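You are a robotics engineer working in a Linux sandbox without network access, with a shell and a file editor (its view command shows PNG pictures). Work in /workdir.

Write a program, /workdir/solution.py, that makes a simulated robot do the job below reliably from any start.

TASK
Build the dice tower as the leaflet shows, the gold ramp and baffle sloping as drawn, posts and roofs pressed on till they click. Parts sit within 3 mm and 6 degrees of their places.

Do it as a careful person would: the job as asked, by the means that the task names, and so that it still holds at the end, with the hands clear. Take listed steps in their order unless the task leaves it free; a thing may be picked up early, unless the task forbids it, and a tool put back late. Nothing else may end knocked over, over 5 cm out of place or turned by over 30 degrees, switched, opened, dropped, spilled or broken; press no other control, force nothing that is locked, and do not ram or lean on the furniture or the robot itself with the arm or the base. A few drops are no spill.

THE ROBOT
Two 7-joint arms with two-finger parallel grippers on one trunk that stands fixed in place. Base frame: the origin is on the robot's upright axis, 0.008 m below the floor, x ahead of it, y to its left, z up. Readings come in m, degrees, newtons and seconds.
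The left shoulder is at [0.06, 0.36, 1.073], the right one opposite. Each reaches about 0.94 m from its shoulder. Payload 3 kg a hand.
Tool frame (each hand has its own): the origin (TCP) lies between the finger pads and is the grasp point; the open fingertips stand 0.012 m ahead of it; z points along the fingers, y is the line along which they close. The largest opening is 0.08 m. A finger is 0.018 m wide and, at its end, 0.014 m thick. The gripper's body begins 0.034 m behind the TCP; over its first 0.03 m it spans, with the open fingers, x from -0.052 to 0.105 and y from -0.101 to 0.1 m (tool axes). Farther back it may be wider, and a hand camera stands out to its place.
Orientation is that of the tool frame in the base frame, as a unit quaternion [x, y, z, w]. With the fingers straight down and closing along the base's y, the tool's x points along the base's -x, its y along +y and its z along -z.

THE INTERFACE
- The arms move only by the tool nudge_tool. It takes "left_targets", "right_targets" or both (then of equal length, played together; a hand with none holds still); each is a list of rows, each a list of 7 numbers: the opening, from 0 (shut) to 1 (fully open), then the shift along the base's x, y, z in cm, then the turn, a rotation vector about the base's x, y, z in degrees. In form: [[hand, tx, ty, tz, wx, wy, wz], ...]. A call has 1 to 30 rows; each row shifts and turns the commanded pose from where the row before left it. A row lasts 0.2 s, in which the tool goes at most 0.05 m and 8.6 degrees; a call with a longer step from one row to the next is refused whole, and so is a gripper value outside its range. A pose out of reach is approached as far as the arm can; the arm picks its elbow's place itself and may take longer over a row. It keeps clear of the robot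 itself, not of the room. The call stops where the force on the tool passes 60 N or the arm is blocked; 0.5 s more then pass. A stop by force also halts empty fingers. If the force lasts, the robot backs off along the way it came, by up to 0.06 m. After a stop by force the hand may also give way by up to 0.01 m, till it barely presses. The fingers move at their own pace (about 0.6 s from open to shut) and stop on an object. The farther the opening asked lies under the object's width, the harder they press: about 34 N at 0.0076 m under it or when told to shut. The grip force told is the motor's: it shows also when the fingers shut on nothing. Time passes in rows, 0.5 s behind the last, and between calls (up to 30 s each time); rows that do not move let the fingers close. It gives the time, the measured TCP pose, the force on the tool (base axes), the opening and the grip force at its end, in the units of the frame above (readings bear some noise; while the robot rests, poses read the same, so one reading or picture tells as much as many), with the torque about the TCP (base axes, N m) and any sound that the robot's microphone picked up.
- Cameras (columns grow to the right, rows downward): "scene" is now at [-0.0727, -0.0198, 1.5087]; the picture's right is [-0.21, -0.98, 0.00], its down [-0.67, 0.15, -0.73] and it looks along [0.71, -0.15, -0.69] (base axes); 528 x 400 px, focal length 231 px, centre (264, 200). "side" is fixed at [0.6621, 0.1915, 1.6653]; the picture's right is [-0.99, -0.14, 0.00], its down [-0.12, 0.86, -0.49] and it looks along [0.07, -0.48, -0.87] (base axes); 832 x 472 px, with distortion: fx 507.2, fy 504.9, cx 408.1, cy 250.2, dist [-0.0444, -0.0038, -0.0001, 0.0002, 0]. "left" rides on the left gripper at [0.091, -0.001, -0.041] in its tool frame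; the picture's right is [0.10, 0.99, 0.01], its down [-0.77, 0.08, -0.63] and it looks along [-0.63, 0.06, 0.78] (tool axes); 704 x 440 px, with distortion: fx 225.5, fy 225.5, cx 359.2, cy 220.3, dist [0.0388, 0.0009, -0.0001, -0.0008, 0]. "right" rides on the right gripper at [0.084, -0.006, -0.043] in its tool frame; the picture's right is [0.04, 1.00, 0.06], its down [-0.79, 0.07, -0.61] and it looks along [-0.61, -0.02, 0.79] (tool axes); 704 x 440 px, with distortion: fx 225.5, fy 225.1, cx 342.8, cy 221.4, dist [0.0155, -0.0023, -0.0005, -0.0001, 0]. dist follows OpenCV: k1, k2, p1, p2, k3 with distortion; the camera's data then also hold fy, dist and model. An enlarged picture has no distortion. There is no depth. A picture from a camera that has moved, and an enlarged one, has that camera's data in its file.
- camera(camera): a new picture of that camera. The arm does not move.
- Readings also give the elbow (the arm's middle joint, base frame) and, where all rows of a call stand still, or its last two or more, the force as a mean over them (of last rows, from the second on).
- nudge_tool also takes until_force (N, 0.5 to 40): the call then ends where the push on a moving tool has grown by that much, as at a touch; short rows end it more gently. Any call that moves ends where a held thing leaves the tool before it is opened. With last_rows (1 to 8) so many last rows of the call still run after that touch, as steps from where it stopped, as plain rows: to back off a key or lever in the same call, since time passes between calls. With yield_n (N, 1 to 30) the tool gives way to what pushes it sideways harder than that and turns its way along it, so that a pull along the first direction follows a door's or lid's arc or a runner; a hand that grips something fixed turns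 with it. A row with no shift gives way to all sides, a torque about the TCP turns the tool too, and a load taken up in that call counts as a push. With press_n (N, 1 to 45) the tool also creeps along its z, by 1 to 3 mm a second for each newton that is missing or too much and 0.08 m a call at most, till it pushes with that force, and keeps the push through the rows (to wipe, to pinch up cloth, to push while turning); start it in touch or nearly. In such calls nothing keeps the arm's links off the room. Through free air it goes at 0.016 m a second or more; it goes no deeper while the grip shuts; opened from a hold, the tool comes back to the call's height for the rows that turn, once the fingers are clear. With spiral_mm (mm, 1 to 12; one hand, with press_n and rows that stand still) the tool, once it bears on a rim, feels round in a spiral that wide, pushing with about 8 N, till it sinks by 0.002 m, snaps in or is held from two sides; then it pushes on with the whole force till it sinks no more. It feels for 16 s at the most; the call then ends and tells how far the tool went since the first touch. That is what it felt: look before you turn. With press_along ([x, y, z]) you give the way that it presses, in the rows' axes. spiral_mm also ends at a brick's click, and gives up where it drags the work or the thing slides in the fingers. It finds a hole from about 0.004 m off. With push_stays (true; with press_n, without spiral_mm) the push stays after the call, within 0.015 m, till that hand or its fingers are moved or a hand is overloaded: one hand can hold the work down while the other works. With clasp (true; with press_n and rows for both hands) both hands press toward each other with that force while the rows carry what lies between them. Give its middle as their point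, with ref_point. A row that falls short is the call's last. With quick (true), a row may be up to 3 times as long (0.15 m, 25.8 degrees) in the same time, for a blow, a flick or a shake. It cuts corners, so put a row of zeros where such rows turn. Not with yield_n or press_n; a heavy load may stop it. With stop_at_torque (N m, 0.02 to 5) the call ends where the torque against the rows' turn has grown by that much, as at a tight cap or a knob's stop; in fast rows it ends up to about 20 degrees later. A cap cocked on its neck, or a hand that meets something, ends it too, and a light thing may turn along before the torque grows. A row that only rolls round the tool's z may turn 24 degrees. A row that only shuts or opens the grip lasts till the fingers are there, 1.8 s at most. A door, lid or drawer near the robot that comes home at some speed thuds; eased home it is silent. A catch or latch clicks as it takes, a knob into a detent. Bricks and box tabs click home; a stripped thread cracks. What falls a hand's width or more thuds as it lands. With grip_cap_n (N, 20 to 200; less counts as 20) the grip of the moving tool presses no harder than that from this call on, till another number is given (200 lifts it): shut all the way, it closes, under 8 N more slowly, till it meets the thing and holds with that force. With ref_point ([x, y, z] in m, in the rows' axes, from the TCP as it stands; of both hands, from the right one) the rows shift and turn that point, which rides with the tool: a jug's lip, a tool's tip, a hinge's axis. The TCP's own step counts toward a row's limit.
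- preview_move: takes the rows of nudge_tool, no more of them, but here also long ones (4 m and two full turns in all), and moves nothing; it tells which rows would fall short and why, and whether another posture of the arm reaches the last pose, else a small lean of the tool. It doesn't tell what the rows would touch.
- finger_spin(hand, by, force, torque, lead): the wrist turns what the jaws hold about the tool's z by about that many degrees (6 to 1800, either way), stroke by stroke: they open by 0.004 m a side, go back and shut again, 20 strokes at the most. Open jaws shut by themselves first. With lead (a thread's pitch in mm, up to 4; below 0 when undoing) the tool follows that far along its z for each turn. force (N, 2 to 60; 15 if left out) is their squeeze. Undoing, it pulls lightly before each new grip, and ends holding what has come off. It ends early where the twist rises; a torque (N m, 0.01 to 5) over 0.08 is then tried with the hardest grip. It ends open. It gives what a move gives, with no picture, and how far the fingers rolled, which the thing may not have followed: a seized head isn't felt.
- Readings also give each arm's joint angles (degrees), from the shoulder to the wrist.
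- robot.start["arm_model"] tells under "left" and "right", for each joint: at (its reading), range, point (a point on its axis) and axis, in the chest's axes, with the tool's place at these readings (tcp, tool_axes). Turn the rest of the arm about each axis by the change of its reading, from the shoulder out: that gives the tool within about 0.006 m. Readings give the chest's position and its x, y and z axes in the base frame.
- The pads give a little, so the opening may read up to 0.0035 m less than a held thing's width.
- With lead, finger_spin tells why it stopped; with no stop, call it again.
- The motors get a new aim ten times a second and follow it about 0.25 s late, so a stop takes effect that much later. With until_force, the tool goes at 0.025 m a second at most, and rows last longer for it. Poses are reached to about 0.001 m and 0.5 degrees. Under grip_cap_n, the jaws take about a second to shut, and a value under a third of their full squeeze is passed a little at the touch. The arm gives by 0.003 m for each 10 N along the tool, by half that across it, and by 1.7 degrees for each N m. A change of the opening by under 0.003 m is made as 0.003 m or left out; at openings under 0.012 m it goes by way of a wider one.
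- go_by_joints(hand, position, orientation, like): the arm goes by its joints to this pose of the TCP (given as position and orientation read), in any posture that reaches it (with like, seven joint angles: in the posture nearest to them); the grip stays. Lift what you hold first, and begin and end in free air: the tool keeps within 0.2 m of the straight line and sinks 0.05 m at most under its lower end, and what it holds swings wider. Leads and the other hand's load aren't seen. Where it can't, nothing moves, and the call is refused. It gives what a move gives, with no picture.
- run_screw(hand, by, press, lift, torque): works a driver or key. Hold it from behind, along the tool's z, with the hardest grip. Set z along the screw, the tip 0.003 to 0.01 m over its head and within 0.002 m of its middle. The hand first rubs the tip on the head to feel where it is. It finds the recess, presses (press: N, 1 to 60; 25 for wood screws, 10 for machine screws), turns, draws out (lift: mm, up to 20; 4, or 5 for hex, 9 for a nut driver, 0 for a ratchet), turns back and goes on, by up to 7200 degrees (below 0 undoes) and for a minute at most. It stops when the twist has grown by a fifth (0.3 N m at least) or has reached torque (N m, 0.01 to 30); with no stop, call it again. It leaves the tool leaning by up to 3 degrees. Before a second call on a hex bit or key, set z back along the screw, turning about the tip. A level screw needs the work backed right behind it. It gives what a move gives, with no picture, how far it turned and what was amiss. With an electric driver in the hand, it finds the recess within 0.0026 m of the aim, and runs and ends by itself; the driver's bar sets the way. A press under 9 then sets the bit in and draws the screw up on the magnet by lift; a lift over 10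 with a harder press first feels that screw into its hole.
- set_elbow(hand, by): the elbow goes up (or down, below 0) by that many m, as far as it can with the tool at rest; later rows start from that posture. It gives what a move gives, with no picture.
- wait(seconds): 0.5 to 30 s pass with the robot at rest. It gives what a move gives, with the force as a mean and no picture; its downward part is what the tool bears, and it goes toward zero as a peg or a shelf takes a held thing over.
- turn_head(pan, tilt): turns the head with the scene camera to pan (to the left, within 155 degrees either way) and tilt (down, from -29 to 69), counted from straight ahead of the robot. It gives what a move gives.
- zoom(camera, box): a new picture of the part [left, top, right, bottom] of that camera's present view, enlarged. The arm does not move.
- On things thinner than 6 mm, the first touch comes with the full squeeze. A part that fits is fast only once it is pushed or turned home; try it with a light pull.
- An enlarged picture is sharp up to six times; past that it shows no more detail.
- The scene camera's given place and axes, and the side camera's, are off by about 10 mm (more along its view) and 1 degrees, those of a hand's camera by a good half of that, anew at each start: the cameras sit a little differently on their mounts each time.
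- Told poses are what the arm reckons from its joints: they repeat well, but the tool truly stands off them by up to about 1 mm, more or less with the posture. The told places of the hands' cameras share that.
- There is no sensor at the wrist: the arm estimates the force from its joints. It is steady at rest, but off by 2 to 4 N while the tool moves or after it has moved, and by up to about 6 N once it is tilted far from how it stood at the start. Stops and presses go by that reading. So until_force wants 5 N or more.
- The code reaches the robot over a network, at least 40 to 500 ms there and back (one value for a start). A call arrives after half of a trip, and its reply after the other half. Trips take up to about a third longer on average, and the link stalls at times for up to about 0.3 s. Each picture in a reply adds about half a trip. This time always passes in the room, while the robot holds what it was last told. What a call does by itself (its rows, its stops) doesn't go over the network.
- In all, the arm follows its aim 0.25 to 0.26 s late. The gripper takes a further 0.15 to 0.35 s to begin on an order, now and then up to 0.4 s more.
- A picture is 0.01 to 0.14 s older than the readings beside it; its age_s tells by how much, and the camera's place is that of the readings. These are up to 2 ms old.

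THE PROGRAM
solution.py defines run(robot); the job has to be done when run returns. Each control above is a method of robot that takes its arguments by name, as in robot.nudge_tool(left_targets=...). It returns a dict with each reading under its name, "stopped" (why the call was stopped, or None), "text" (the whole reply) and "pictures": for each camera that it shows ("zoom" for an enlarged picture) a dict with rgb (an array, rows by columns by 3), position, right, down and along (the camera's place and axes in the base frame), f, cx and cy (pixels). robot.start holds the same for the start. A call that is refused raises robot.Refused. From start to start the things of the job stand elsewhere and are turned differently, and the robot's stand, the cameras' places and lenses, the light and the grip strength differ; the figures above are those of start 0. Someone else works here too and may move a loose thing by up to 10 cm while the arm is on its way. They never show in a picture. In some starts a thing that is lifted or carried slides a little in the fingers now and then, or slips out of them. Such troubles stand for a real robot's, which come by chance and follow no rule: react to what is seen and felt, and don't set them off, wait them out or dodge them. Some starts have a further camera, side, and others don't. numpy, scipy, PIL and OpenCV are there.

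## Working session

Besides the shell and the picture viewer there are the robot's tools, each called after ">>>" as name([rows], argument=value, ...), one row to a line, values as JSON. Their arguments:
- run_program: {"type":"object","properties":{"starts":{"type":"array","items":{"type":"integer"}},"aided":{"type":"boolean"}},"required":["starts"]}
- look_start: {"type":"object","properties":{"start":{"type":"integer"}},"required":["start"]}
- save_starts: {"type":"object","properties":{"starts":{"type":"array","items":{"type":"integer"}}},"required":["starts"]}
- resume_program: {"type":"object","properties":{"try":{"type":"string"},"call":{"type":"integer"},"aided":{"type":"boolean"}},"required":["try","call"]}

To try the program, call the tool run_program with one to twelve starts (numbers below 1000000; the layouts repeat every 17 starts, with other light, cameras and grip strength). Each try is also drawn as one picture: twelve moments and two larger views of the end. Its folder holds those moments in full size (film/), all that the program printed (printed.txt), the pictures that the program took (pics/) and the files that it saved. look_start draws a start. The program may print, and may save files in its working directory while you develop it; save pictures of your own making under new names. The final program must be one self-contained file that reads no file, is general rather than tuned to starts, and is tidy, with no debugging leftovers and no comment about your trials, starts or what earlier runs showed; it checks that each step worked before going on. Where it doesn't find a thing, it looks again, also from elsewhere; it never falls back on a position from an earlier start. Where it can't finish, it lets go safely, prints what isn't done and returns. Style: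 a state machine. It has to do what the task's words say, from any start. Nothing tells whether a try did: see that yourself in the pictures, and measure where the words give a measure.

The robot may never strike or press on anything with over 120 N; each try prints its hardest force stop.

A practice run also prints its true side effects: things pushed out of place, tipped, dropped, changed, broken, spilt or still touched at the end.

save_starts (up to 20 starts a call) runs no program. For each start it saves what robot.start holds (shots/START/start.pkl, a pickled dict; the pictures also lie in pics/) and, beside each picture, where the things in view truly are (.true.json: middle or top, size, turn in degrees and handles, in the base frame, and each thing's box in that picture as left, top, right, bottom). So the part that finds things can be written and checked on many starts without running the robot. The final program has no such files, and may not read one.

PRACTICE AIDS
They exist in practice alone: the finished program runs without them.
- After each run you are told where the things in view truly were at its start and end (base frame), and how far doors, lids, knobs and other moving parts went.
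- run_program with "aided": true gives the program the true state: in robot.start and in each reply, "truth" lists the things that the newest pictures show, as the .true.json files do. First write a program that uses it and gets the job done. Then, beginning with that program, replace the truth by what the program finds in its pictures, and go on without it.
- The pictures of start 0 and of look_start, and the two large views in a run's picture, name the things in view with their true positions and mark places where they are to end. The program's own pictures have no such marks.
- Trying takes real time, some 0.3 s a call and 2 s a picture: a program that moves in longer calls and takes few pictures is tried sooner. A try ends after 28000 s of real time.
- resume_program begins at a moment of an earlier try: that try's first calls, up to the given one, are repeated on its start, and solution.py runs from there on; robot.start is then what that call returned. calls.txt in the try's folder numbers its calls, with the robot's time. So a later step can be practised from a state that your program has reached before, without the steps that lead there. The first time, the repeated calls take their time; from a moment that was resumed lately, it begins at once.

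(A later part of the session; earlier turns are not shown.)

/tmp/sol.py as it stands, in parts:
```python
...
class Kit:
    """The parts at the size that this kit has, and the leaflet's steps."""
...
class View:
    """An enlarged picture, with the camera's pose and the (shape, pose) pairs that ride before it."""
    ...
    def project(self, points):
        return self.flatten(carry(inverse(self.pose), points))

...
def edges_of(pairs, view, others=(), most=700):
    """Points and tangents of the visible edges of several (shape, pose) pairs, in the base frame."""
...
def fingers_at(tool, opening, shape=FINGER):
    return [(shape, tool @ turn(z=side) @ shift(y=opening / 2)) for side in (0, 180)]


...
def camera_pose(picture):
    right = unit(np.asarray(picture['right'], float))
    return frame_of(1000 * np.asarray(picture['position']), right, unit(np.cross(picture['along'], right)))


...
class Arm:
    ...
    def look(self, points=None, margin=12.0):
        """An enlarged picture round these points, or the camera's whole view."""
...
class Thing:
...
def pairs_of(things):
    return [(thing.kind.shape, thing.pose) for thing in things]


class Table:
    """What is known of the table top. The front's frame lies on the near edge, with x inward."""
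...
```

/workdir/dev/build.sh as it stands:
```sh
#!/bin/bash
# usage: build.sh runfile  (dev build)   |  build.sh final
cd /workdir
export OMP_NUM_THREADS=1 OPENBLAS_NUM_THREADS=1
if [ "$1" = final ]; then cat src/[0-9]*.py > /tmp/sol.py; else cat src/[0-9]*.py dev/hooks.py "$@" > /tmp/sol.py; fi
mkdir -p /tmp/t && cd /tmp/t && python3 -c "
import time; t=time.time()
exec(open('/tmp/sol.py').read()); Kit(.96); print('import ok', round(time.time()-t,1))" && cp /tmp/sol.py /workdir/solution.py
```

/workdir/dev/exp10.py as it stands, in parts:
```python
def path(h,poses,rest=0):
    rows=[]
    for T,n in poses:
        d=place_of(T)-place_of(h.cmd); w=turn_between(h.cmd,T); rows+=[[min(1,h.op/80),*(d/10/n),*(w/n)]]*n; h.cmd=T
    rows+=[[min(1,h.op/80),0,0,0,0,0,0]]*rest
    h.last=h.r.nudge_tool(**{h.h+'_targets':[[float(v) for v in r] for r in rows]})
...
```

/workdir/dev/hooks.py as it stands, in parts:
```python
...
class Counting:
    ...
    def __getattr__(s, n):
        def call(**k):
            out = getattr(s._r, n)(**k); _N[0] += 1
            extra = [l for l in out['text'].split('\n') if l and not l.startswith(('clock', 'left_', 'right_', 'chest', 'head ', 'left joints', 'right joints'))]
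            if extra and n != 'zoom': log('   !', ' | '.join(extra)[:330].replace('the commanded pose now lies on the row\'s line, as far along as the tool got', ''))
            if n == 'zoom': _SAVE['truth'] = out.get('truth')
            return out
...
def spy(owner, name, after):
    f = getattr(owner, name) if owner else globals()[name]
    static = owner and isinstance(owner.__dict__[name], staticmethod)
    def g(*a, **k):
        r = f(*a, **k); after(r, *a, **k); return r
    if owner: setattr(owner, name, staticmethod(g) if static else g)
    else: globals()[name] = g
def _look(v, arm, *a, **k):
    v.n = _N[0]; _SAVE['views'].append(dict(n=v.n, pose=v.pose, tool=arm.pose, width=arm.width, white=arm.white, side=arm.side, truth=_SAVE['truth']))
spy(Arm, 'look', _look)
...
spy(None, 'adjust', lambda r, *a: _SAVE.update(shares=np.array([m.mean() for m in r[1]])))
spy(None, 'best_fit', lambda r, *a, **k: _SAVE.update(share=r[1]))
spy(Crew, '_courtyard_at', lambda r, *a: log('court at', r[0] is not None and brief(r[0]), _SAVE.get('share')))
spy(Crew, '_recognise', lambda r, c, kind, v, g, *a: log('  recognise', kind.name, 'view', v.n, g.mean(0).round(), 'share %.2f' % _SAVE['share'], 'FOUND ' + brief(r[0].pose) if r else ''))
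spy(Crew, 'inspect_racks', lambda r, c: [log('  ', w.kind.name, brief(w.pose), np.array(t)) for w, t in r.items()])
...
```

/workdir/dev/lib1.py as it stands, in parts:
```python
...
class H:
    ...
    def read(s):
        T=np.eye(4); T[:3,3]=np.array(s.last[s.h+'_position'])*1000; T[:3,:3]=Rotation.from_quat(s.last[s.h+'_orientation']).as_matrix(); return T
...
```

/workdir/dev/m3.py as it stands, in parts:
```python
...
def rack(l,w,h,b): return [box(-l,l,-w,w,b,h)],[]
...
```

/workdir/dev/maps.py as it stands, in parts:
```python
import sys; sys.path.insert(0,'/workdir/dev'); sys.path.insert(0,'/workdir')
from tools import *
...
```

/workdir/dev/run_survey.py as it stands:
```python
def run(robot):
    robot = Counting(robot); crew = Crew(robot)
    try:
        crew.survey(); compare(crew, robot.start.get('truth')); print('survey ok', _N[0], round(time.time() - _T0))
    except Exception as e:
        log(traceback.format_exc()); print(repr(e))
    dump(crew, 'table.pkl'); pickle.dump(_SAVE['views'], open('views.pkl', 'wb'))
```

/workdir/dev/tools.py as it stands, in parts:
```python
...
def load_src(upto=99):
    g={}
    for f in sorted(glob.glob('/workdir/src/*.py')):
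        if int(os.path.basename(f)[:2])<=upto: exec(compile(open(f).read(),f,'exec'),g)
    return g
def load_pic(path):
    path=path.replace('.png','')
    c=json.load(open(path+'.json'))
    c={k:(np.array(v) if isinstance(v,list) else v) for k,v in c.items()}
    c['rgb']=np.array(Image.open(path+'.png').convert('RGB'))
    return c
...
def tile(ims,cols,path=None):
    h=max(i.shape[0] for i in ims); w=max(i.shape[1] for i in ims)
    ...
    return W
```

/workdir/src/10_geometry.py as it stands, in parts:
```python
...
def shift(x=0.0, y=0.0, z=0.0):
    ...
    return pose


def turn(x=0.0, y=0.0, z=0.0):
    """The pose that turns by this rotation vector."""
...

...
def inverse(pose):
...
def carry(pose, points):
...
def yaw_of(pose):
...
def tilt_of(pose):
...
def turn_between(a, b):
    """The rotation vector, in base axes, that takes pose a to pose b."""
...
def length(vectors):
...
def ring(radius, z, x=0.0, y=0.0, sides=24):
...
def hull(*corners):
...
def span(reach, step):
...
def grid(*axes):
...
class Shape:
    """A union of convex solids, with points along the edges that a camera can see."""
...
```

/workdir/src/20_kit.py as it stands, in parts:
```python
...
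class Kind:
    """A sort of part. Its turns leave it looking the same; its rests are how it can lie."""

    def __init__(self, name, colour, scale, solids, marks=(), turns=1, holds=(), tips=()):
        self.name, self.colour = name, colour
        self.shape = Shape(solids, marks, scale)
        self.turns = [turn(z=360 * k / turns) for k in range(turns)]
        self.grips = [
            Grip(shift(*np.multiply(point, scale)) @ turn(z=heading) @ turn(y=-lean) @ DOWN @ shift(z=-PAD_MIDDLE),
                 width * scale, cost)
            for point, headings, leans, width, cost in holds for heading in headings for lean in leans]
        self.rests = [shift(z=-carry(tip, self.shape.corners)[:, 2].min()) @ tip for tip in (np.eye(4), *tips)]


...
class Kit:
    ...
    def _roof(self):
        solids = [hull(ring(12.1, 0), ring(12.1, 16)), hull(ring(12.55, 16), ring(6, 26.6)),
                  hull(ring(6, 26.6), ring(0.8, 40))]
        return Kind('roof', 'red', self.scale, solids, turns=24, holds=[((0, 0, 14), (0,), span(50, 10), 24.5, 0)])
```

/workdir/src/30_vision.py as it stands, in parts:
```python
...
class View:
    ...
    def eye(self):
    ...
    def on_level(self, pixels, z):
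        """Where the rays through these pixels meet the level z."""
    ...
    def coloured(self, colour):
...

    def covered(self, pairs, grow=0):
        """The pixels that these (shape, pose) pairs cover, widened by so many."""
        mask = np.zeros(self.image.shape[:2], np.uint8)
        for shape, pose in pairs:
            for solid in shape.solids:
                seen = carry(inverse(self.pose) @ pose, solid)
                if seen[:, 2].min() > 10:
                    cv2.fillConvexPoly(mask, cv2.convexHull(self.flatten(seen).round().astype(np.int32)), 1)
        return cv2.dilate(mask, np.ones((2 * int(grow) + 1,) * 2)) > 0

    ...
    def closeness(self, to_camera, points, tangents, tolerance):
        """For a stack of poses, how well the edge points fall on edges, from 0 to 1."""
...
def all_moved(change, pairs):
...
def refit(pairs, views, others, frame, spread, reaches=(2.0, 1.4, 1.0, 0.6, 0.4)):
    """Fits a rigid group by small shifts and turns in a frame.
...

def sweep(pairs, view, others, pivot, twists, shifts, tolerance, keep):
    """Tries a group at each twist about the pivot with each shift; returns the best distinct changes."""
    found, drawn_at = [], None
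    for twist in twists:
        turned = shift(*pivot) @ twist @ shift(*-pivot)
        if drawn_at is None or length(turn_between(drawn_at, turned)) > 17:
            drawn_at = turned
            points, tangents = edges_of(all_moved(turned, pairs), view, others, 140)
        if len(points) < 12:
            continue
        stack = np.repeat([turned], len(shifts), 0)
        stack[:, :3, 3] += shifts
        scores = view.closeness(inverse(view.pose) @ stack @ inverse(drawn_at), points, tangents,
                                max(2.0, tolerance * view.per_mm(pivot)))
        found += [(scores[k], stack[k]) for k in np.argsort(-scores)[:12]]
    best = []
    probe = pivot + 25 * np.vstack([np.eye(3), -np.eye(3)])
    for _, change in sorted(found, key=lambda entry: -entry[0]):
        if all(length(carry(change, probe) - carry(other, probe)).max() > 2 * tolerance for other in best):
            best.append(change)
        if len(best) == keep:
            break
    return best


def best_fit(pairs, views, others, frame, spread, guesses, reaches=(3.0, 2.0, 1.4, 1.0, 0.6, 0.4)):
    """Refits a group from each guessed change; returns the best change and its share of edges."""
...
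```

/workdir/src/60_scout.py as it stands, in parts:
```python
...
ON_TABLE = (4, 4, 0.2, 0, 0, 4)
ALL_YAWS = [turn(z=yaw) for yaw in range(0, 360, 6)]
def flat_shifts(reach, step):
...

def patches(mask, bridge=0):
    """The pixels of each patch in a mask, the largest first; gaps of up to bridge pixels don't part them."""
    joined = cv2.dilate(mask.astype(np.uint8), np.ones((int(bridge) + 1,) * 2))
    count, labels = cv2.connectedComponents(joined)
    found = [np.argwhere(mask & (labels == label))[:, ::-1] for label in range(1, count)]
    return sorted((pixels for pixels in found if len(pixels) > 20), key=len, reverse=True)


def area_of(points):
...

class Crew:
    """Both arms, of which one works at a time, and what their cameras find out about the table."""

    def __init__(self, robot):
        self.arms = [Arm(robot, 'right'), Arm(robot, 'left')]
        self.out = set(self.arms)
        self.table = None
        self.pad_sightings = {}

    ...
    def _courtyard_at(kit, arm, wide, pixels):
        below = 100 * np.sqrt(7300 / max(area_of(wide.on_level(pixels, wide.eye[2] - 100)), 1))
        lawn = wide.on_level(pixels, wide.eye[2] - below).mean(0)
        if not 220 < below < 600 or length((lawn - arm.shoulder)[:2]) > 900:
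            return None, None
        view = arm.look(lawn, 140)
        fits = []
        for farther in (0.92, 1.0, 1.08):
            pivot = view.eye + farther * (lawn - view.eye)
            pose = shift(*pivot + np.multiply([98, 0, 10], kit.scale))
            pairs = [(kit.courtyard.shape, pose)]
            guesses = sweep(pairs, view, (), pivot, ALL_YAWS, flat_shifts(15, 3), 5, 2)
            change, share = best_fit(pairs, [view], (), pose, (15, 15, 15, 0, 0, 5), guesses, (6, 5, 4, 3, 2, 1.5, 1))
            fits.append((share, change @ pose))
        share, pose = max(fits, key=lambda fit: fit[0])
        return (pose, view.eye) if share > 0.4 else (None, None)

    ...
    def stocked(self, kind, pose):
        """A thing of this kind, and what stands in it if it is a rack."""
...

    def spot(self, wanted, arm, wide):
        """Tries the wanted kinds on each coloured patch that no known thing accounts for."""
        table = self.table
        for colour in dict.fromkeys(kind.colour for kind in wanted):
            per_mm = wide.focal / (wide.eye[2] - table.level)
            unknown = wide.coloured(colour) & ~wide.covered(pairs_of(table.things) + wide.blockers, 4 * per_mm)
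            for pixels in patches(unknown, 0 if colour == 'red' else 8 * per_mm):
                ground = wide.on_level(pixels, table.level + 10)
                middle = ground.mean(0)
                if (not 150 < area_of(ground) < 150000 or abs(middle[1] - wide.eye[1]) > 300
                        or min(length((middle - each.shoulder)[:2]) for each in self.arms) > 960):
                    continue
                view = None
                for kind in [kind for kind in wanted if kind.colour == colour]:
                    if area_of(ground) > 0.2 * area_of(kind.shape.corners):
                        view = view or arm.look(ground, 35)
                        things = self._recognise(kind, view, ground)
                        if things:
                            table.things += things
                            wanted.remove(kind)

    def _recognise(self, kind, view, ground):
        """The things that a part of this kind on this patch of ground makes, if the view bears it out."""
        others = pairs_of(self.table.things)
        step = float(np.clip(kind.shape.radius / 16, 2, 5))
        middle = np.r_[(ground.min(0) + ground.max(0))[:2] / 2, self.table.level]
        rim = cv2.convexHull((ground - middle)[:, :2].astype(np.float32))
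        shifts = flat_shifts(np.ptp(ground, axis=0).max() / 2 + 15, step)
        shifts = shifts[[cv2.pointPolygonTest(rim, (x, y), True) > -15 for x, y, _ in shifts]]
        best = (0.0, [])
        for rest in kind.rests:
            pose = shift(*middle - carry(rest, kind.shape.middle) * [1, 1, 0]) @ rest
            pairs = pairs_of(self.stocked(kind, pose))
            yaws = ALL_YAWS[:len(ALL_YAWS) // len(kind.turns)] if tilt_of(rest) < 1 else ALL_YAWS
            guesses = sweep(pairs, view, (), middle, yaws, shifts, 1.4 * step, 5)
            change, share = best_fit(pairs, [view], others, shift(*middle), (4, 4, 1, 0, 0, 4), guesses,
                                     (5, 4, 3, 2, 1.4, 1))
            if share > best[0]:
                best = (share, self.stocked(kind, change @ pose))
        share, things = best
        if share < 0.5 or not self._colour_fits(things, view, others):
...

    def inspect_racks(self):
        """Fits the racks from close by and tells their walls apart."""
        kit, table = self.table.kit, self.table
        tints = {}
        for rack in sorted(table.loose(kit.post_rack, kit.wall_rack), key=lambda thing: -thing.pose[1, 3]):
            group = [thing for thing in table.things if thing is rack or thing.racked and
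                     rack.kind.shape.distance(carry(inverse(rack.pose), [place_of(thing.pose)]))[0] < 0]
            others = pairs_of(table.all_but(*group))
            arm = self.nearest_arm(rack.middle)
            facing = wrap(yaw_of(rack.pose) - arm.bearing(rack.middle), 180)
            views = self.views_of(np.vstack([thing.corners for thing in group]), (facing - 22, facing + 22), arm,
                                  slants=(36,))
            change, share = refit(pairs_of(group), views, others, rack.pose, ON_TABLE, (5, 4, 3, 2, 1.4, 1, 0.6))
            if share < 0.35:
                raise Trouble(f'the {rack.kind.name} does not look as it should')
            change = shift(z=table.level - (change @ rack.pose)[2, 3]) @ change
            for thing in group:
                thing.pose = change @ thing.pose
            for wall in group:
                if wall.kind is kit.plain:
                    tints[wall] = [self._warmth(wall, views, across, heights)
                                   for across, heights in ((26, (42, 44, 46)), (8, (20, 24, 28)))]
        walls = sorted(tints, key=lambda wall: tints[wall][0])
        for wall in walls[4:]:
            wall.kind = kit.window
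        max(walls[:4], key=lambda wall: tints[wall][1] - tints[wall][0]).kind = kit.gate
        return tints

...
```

View /workdir/runs/012_start0/film.png

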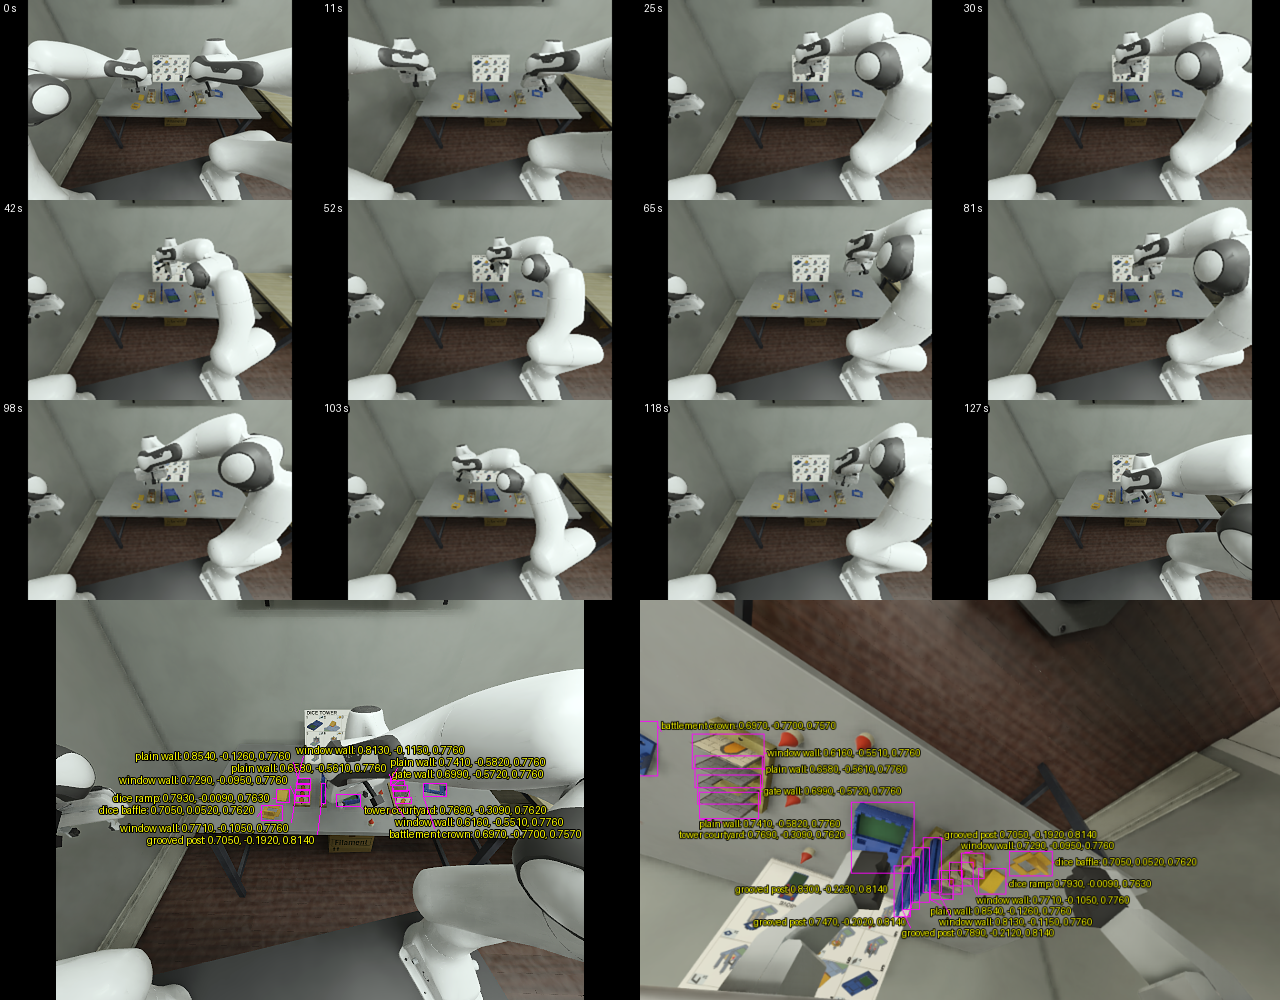

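```bash
cd /workdir && ls runs/012_start0 runs/012_start0/pics | head -70 | tr '\n' ' '; cat > dev/off.py <<'EOF'
import os
os.environ.setdefault('OMP_NUM_THREADS','1'); os.environ.setdefault('OPENBLAS_NUM_THREADS','1')
import sys,glob,pickle,time,json
sys.path.insert(0,'/workdir/dev')
import numpy as np, cv2
from tools import load_pic, tile
from PIL import Image
np.set_printoptions(suppress=True, precision=2, linewidth=200)
for _f in sorted(glob.glob('/workdir/src/*.py')): exec(compile(open(_f).read(),_f,'exec'),globals())
def rundir(r): return r if r.startswith('/') else '/workdir/runs/'+r
def metas(r): return {m['n']:m for m in pickle.load(open(rundir(r)+'/views.pkl','rb'))}
def picfile(r,n): return glob.glob(rundir(r)+'/pics/%03d_*.png'%n)[0]
def view_of(r,n,M=None):
    m=(M or metas(r))[n]; p=load_pic(picfile(r,n))
    v=View(p,m['pose'],fingers_at(m['tool'],m['width']),m['white']); v.n=n; v.meta=m; v.rgb=p['rgb']; return v
def table_of(r,name='table.pkl'):
    d=pickle.load(open(rundir(r)+'/'+name,'rb')); return table_from(d)
_kits={}
def table_from(d):
    if d['scale'] not in _kits: _kits[d['scale']]=Kit(d['scale'])
    kit=_kits[d['scale']]; kinds={k.name:k for k in vars(kit).values() if isinstance(k,Kind)}; seats=sum(kit.steps,[])
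    t=Table(kit,d['things'][0][1]); t.level=d['level']; t.front=d['front']
    t.things+= [Thing(kinds[n],p,None if s is None else seats[s],rk) for n,p,s,rk in d['things'][1:]]
    t.saved=d
    return t
def draw(v,pairs=(),others=(),col=(255,0,0),im=None):
    im=(v.rgb.copy() if im is None else im)
    if pairs:
        P,_=edges_of(pairs,v,others,most=5000)
        for u in v.project(P):
            cv2.circle(im,(int(round(u[0]*8)),int(round(u[1]*8))),4,col,-1,cv2.LINE_AA,3)
    cv2.putText(im,str(v.n),(3,14),0,.5,(255,255,0),1)
    return im
EOF
cat > /tmp/a.py <<'EOF'
exec(open('/workdir/dev/off.py').read())
r='012_start0'; M=metas(r); print(list(M))
t=table_of(r)
ims=[]
for n in [31,32,39,40,46,48,54,56]:
    v=view_of(r,n,M); ims.append(draw(v))
print([i.shape for i in ims])
tile(ims,2,'/workdir/v/a.png')
EOF
python3 /tmp/a.py
```

```text
runs/012_start0: calls.txt film film.png log.txt pics printed.txt solution.py table.pkl views.pkl  runs/012_start0/pics: 000_left.json 000_left.png 000_right.json 000_right.png 000_scene.json 000_scene.png 000_side.json 000_side.png 005_zoom.json 005_zoom.png 007_zoom.json 007_zoom.png 010_zoom.json 010_zoom.png 011_zoom.json 011_zoom.png 017_zoom.json 017_zoom.png 019_zoom.json 019_zoom.png 022_zoom.json 022_zoom.png 023_zoom.json 023_zoom.png 026_zoom.json 026_zoom.png 027_zoom.json 027_zoom.png 030_zoom.json 030_zoom.png 033_zoom.json 033_zoom.png 036_zoom.json 036_zoom.png 039_zoom.json 039_zoom.png 042_zoom.json 042_zoom.png 043_zoom.json 043_zoom.png 044_zoom.json 044_zoom.png 046_zoom.json 046_zoom.png 047_zoom.json 047_zoom.png 048_zoom.json 048_zoom.png 049_zoom.json 049_zoom.png 052_zoom.json 052_zoom.png 053_zoom.json 053_zoom.png 054_zoom.json 054_zoom.png 057_zoom.json 057_zoom.png [4, 6, 8, 9, 13, 15, 17, 18, 20,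 21, 23, 25, 27, 29, 31, 32, 33, 34, 35, 36, 37, 39, 40, 41, 43, 44, 46, 48, 50, 52, 54, 56, 58]Traceback (most recent call last):
  File "/tmp/a.py", line 6, in <module>
    v=view_of(r,n,M); ims.append(draw(v))
  File "<string>", line 14, in view_of
  File "<string>", line 12, in picfile
IndexError: list index out of range
```

View /workdir/v/a.png

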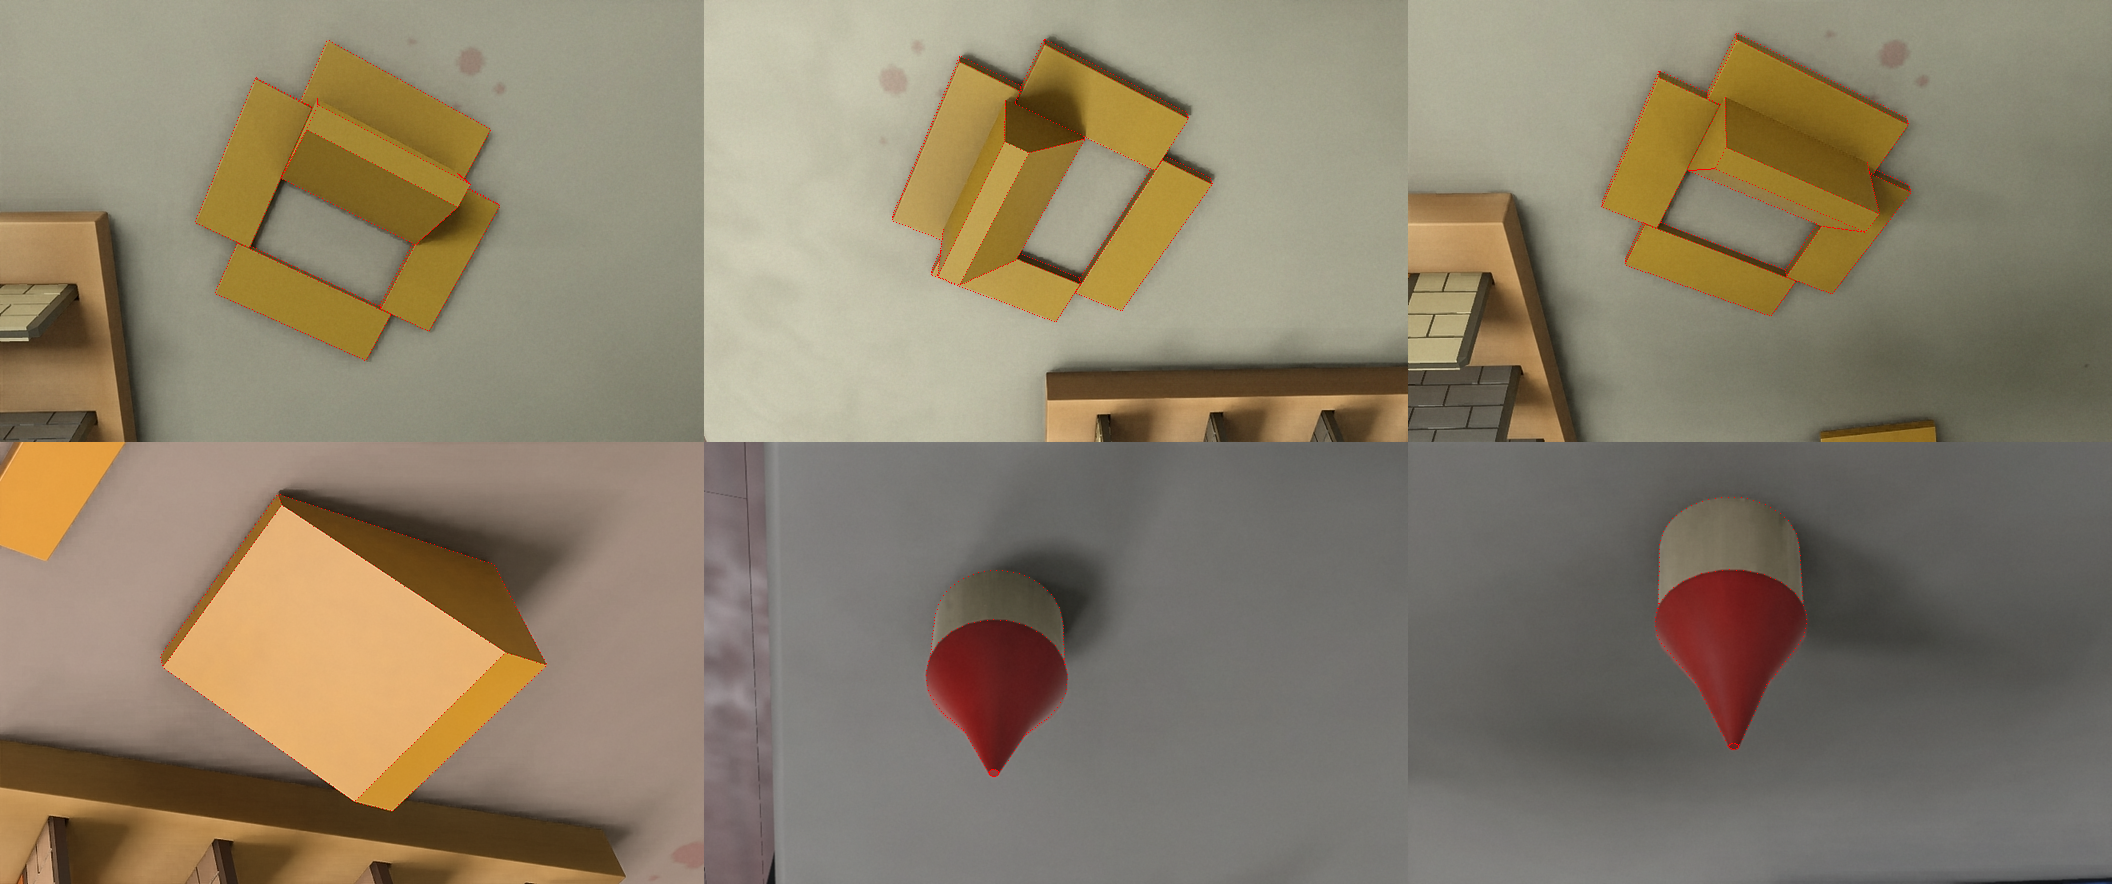

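```bash
cd /workdir && head -12 runs/012_start0/calls.txt | cut -c1-200; tail -3 runs/012_start0/calls.txt | cut -c1-200; df -h /workdir /tmp | cat; du -sh runs/*start0 | tail -3
```

```text
1 2.5 s nudge_tool
2 5.9 s nudge_tool
3 8.0 s nudge_tool
4 8.4 s zoom
5 10.7 s nudge_tool
6 11.1 s zoom
7 13.5 s nudge_tool
8 13.9 s zoom
9 15.3 s zoom
10 19.2 s nudge_tool
11 22.7 s nudge_tool
12 24.6 s nudge_tool
56 122.5 s zoom
57 126.6 s nudge_tool
58 127.0 s zoom
Filesystem      Size  Used Avail Use% Mounted on
/dev/vda        252G  1.9G   80G   3% /
/dev/vda        252G  1.9G   80G   3% /
24M	runs/010_start0
5.5M	runs/011_start0
19M	runs/012_start0
```

```bash
cd /workdir && python3 - <<'EOF'
import re
p='src/30_vision.py'; s=open(p).read()
s=s.replace('''    def covered(self, pairs, grow=0):''','''    def stencil(self, colour):
        """This view with nothing but the outlines of a colour in it."""
        cx, cy = self.centre + 0.5
        picture = {'f': self.focal, 'cx': cx, 'cy': cy, 'rgb': 100 * np.dstack([self.coloured(colour)] * 3)}
        return View(picture, self.pose, self.blockers)

    def covered(self, pairs, grow=0):''')
old=s[s.index('def sweep('):]
new='''def sweep(pairs, views, others, pivot, twists, shifts, tolerance, keep):
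    """Tries a group at each twist about the pivot with each shift; returns the best distinct changes."""
    found, drawn_at = [], None
    for twist in twists:
        turned = shift(*pivot) @ twist @ shift(*-pivot)
        if drawn_at is None or length(turn_between(drawn_at, turned)) > 17:
            drawn_at = turned
            seen = [(view, *edges_of(all_moved(turned, pairs), view, others, 120)) for view in views]
        stack = np.repeat([turned], len(shifts), 0)
        stack[:, :3, 3] += shifts
        scores = np.zeros(len(shifts))
        for view, points, tangents in seen:
            if len(points) >= 12:
                scores += view.closeness(inverse(view.pose) @ stack @ inverse(drawn_at), points, tangents,
                                         max(2.0, tolerance * view.per_mm(pivot)))
        found += [(scores[k], stack[k]) for k in np.argsort(-scores)[:12]]
    best = []
    probe = pivot + 25 * np.vstack([np.eye(3), -np.eye(3)])
    for _, change in sorted(found, key=lambda entry: -entry[0]):
        if all(length(carry(change, probe) - carry(other, probe)).max() > 2 * tolerance for other in best):
            best.append(change)
        if len(best) == keep:
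            break
    return best


def fits(pairs, views, others, frame, spread, guesses, reaches=(3.0, 2.0, 1.4, 1.0, 0.6, 0.4)):
    """Refits a group from each guessed change; returns the changes with their shares of edges, the best first."""
    results = []
    for guess in guesses:
        change, share = refit(all_moved(guess, pairs), views, others, guess @ frame, spread, reaches)
        results.append((change @ guess, share))
    return sorted(results, key=lambda result: -result[1])
'''
s=s.replace(old,new); open(p,'w').write(s)

p='src/20_kit.py'; s=open(p).read()
s=s.replace('''def __init__(self, name, colour, scale, solids, marks=(), turns=1, holds=(), tips=()):
        self.name, self.colour = name, colour
        self.shape = Shape(solids, marks, scale)''','''def __init__(self, name, colour, scale, solids, marks=(), turns=1, holds=(), tips=(), pale=()):
        self.name, self.colour = name, colour
        self.shape = Shape([*solids, *pale], marks, scale)
        self.painted = Shape(solids, (), scale) if pale else self.shape''')
s=s.replace('''        solids = [hull(ring(12.1, 0), ring(12.1, 16)), hull(ring(12.55, 16), ring(6, 26.6)),
                  hull(ring(6, 26.6), ring(0.8, 40))]
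        return Kind('roof', 'red', self.scale, solids, turns=24, holds=[((0, 0, 14), (0,), span(50, 10), 24.5, 0)])''','''        solids = [hull(ring(12.55, 16), ring(6, 26.6)), hull(ring(6, 26.6), ring(0.8, 40))]
        return Kind('roof', 'red', self.scale, solids, turns=24, holds=[((0, 0, 14), (0,), span(50, 10), 24.5, 0)],
                    pale=[hull(ring(12.1, 0), ring(12.1, 16))])''')
open(p,'w').write(s)

p='src/60_scout.py'; s=open(p).read()
s=s.replace('''        fits = []
        for farther''','''        found = []
        for farther''').replace('''sweep(pairs, view, (), pivot, ALL_YAWS, flat_shifts(15, 3), 5, 2)
            change, share = best_fit(pairs, [view], (), pose, (15, 15, 15, 0, 0, 5), guesses, (6, 5, 4, 3, 2, 1.5, 1))
            fits.append((share, change @ pose))
        share, pose = max(fits,''','''sweep(pairs, [view], (), pivot, ALL_YAWS, flat_shifts(15, 3), 5, 2)
            change, share = fits(pairs, [view], (), pose, (15, 15, 15, 0, 0, 5), guesses, (6, 5, 4, 3, 2, 1.5, 1))[0]
            found.append((share, change @ pose))
        share, pose = max(found,''')
old=s[s.index('    def spot('):s.index('    def inspect_racks')]
new='''    def spot(self, wanted, arm, wide):
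        """Tries the wanted kinds on each coloured patch that no known thing accounts for."""
        table = self.table
        per_mm = wide.focal / (wide.eye[2] - table.level)
        for colour in dict.fromkeys(kind.colour for kind in wanted):
            unknown = wide.coloured(colour)
            while kinds := [kind for kind in dict.fromkeys(wanted) if kind.colour == colour]:
                unknown &= ~wide.covered(pairs_of(table.things) + wide.blockers, 4 * per_mm)
                pixels = next(iter(patches(unknown, 0 if colour == 'red' else 8 * per_mm)), None)
                if pixels is None:
                    break
                things = self._identify(kinds, arm, wide.on_level(pixels, table.level + 10))
                if things:
                    table.things += things
                    wanted.remove(things[0].kind)
                else:
                    unknown[pixels[:, 1], pixels[:, 0]] = False

    def _identify(self, kinds, arm, ground):
        """The things of the first of these kinds that this patch of ground turns out to be."""
        middle, area = ground.mean(0), area_of(ground)
        kinds = [kind for kind in kinds if max(150, 0.2 * area_of(kind.shape.corners)) < area < 150000]
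        if (not kinds or abs(middle[1] - arm.pose[1, 3]) > 300
                or min(length((middle - each.shoulder)[:2]) for each in self.arms) > 960):
            return []
        view = arm.look(ground, 35)
        return next(filter(None, (self._recognise(kind, view, ground) for kind in kinds)), [])

    def _recognise(self, kind, view, ground):
        """The things that a part of this kind on this patch of ground makes, if the view bears it out."""
        others = pairs_of(self.table.things)
        step = float(np.clip(kind.shape.radius / 14, 2, 5))
        middle = np.r_[(ground.min(0) + ground.max(0))[:2] / 2, self.table.level]
        rim = cv2.convexHull((ground - middle)[:, :2].astype(np.float32))
        shifts = flat_shifts(np.ptp(ground, axis=0).max() / 2 + 15, step)
        shifts = shifts[[cv2.pointPolygonTest(rim, (x, y), True) > -15 for x, y, _ in shifts]]
        both = [view, view.stencil(kind.colour)]
        best = (0.0, [])
        for rest in kind.rests:
            pose = shift(*middle - carry(rest, kind.shape.middle) * [1, 1, 0]) @ rest
            pairs = pairs_of(self.stocked(kind, pose))
            yaws = ALL_YAWS[:len(ALL_YAWS) // len(kind.turns)] if tilt_of(rest) < 1 else ALL_YAWS
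            guesses = sweep(pairs, both, (), middle, yaws, shifts, 1.4 * step, 5)
            for change, share in fits(pairs, [view], others, shift(*middle), (4, 4, 0.5, 0, 0, 4), guesses,
                                      (5, 4, 3, 2, 1.4, 1)):
                things = self.stocked(kind, change @ pose)
                fill, spill = colour_match(things, view, others)
                if share > 0.5 and fill > 0.8 and spill < 0.25 and share + fill - spill > best[0]:
                    best = (share + fill - spill, things)
        return best[1]

'''
s=s.replace(old,new)
s=s.replace('''class Crew:''','''def colour_match(things, view, others):
    """How much of the first thing's outline its colour fills, and how much of a band round them all."""
    kind, per_mm = things[0].kind, view.per_mm(things[0].middle)
    colour = view.coloured(kind.colour)
    free = ~view.covered(others + view.blockers + pairs_of(things[1:]), 2 * per_mm)
    free &= colour | ~(view.coloured('blue') | view.coloured('red'))
    whole = view.covered([(kind.painted, things[0].pose)])
    band = view.covered(pairs_of(things), 7 * per_mm) & ~view.covered(pairs_of(things), 2 * per_mm)
    return ((colour & whole & free).sum() / max((whole & free).sum(), 0.12 * whole.sum(), 1),
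            (colour & band & free).sum() / max((band & free).sum(), 1))


class Crew:''')
s=s.replace('''            change, share = refit(pairs_of(group), views, others, rack.pose, ON_TABLE, (5, 4, 3, 2, 1.4, 1, 0.6))
            if share < 0.35:''','''            shifts = carry(turn(z=yaw_of(rack.pose)), grid(span(50, 1), span(6, 1.5), [table.level - rack.pose[2, 3]]))
            guesses = sweep(pairs_of(group), views, others, rack.middle, small_yaws(2, 1), shifts, 1.5, 3)
            change, share = fits(pairs_of(group), views, others, rack.pose, ON_TABLE, guesses, (1.5, 1, 0.7, 0.5))[0]
            if share < 0.35:''')
s=s.replace('''def patches(''','''def small_yaws(reach, step):
    return [turn(z=yaw) for yaw in span(reach, step)]


def patches(''')
open(p,'w').write(s)

p='dev/hooks.py'; s=open(p).read()
s=s.replace("if n == 'zoom': _SAVE['truth'] = out.get('truth')","if n == 'zoom': _SAVE['truth'] = out.get('truth'); _SAVE['pic'] = out['pictures']['zoom']")
s=s.replace("side=arm.side, truth=_SAVE['truth']))","side=arm.side, truth=_SAVE['truth'], f=v.focal, cx=v.centre[0] + .5, cy=v.centre[1] + .5, told=camera_pose(_SAVE['pic']),\n        jpg=cv2.imencode('.jpg', np.asarray(_SAVE['pic']['rgb'], np.uint8)[..., ::-1], [cv2.IMWRITE_JPEG_QUALITY, 95, cv2.IMWRITE_JPEG_SAMPLING_FACTOR, cv2.IMWRITE_JPEG_SAMPLING_FACTOR_444])[1].tobytes()))")
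s=s.replace("spy(None, 'best_fit', lambda r, *a, **k: _SAVE.update(share=r[1]))","spy(None, 'fits', lambda r, *a, **k: _SAVE.update(share=np.array([x[1] for x in r]), cm=[]))\nspy(None, 'colour_match', lambda r, *a, **k: _SAVE['cm'].append(r))")
s=s.replace("'share %.2f' % _SAVE['share'],","'share', _SAVE['share'], 'fill,spill', *np.array(_SAVE['cm']).T,")
open(p,'w').write(s)
p='dev/off.py'; s=open(p).read()
s=s.replace("p=load_pic(picfile(r,n))","p=dict(m,rgb=np.ascontiguousarray(cv2.imdecode(np.frombuffer(m['jpg'],np.uint8),1)[...,::-1]))")
open(p,'w').write(s)
EOF
dev/build.sh dev/run_survey.py
```

```text
import ok 0.9
```

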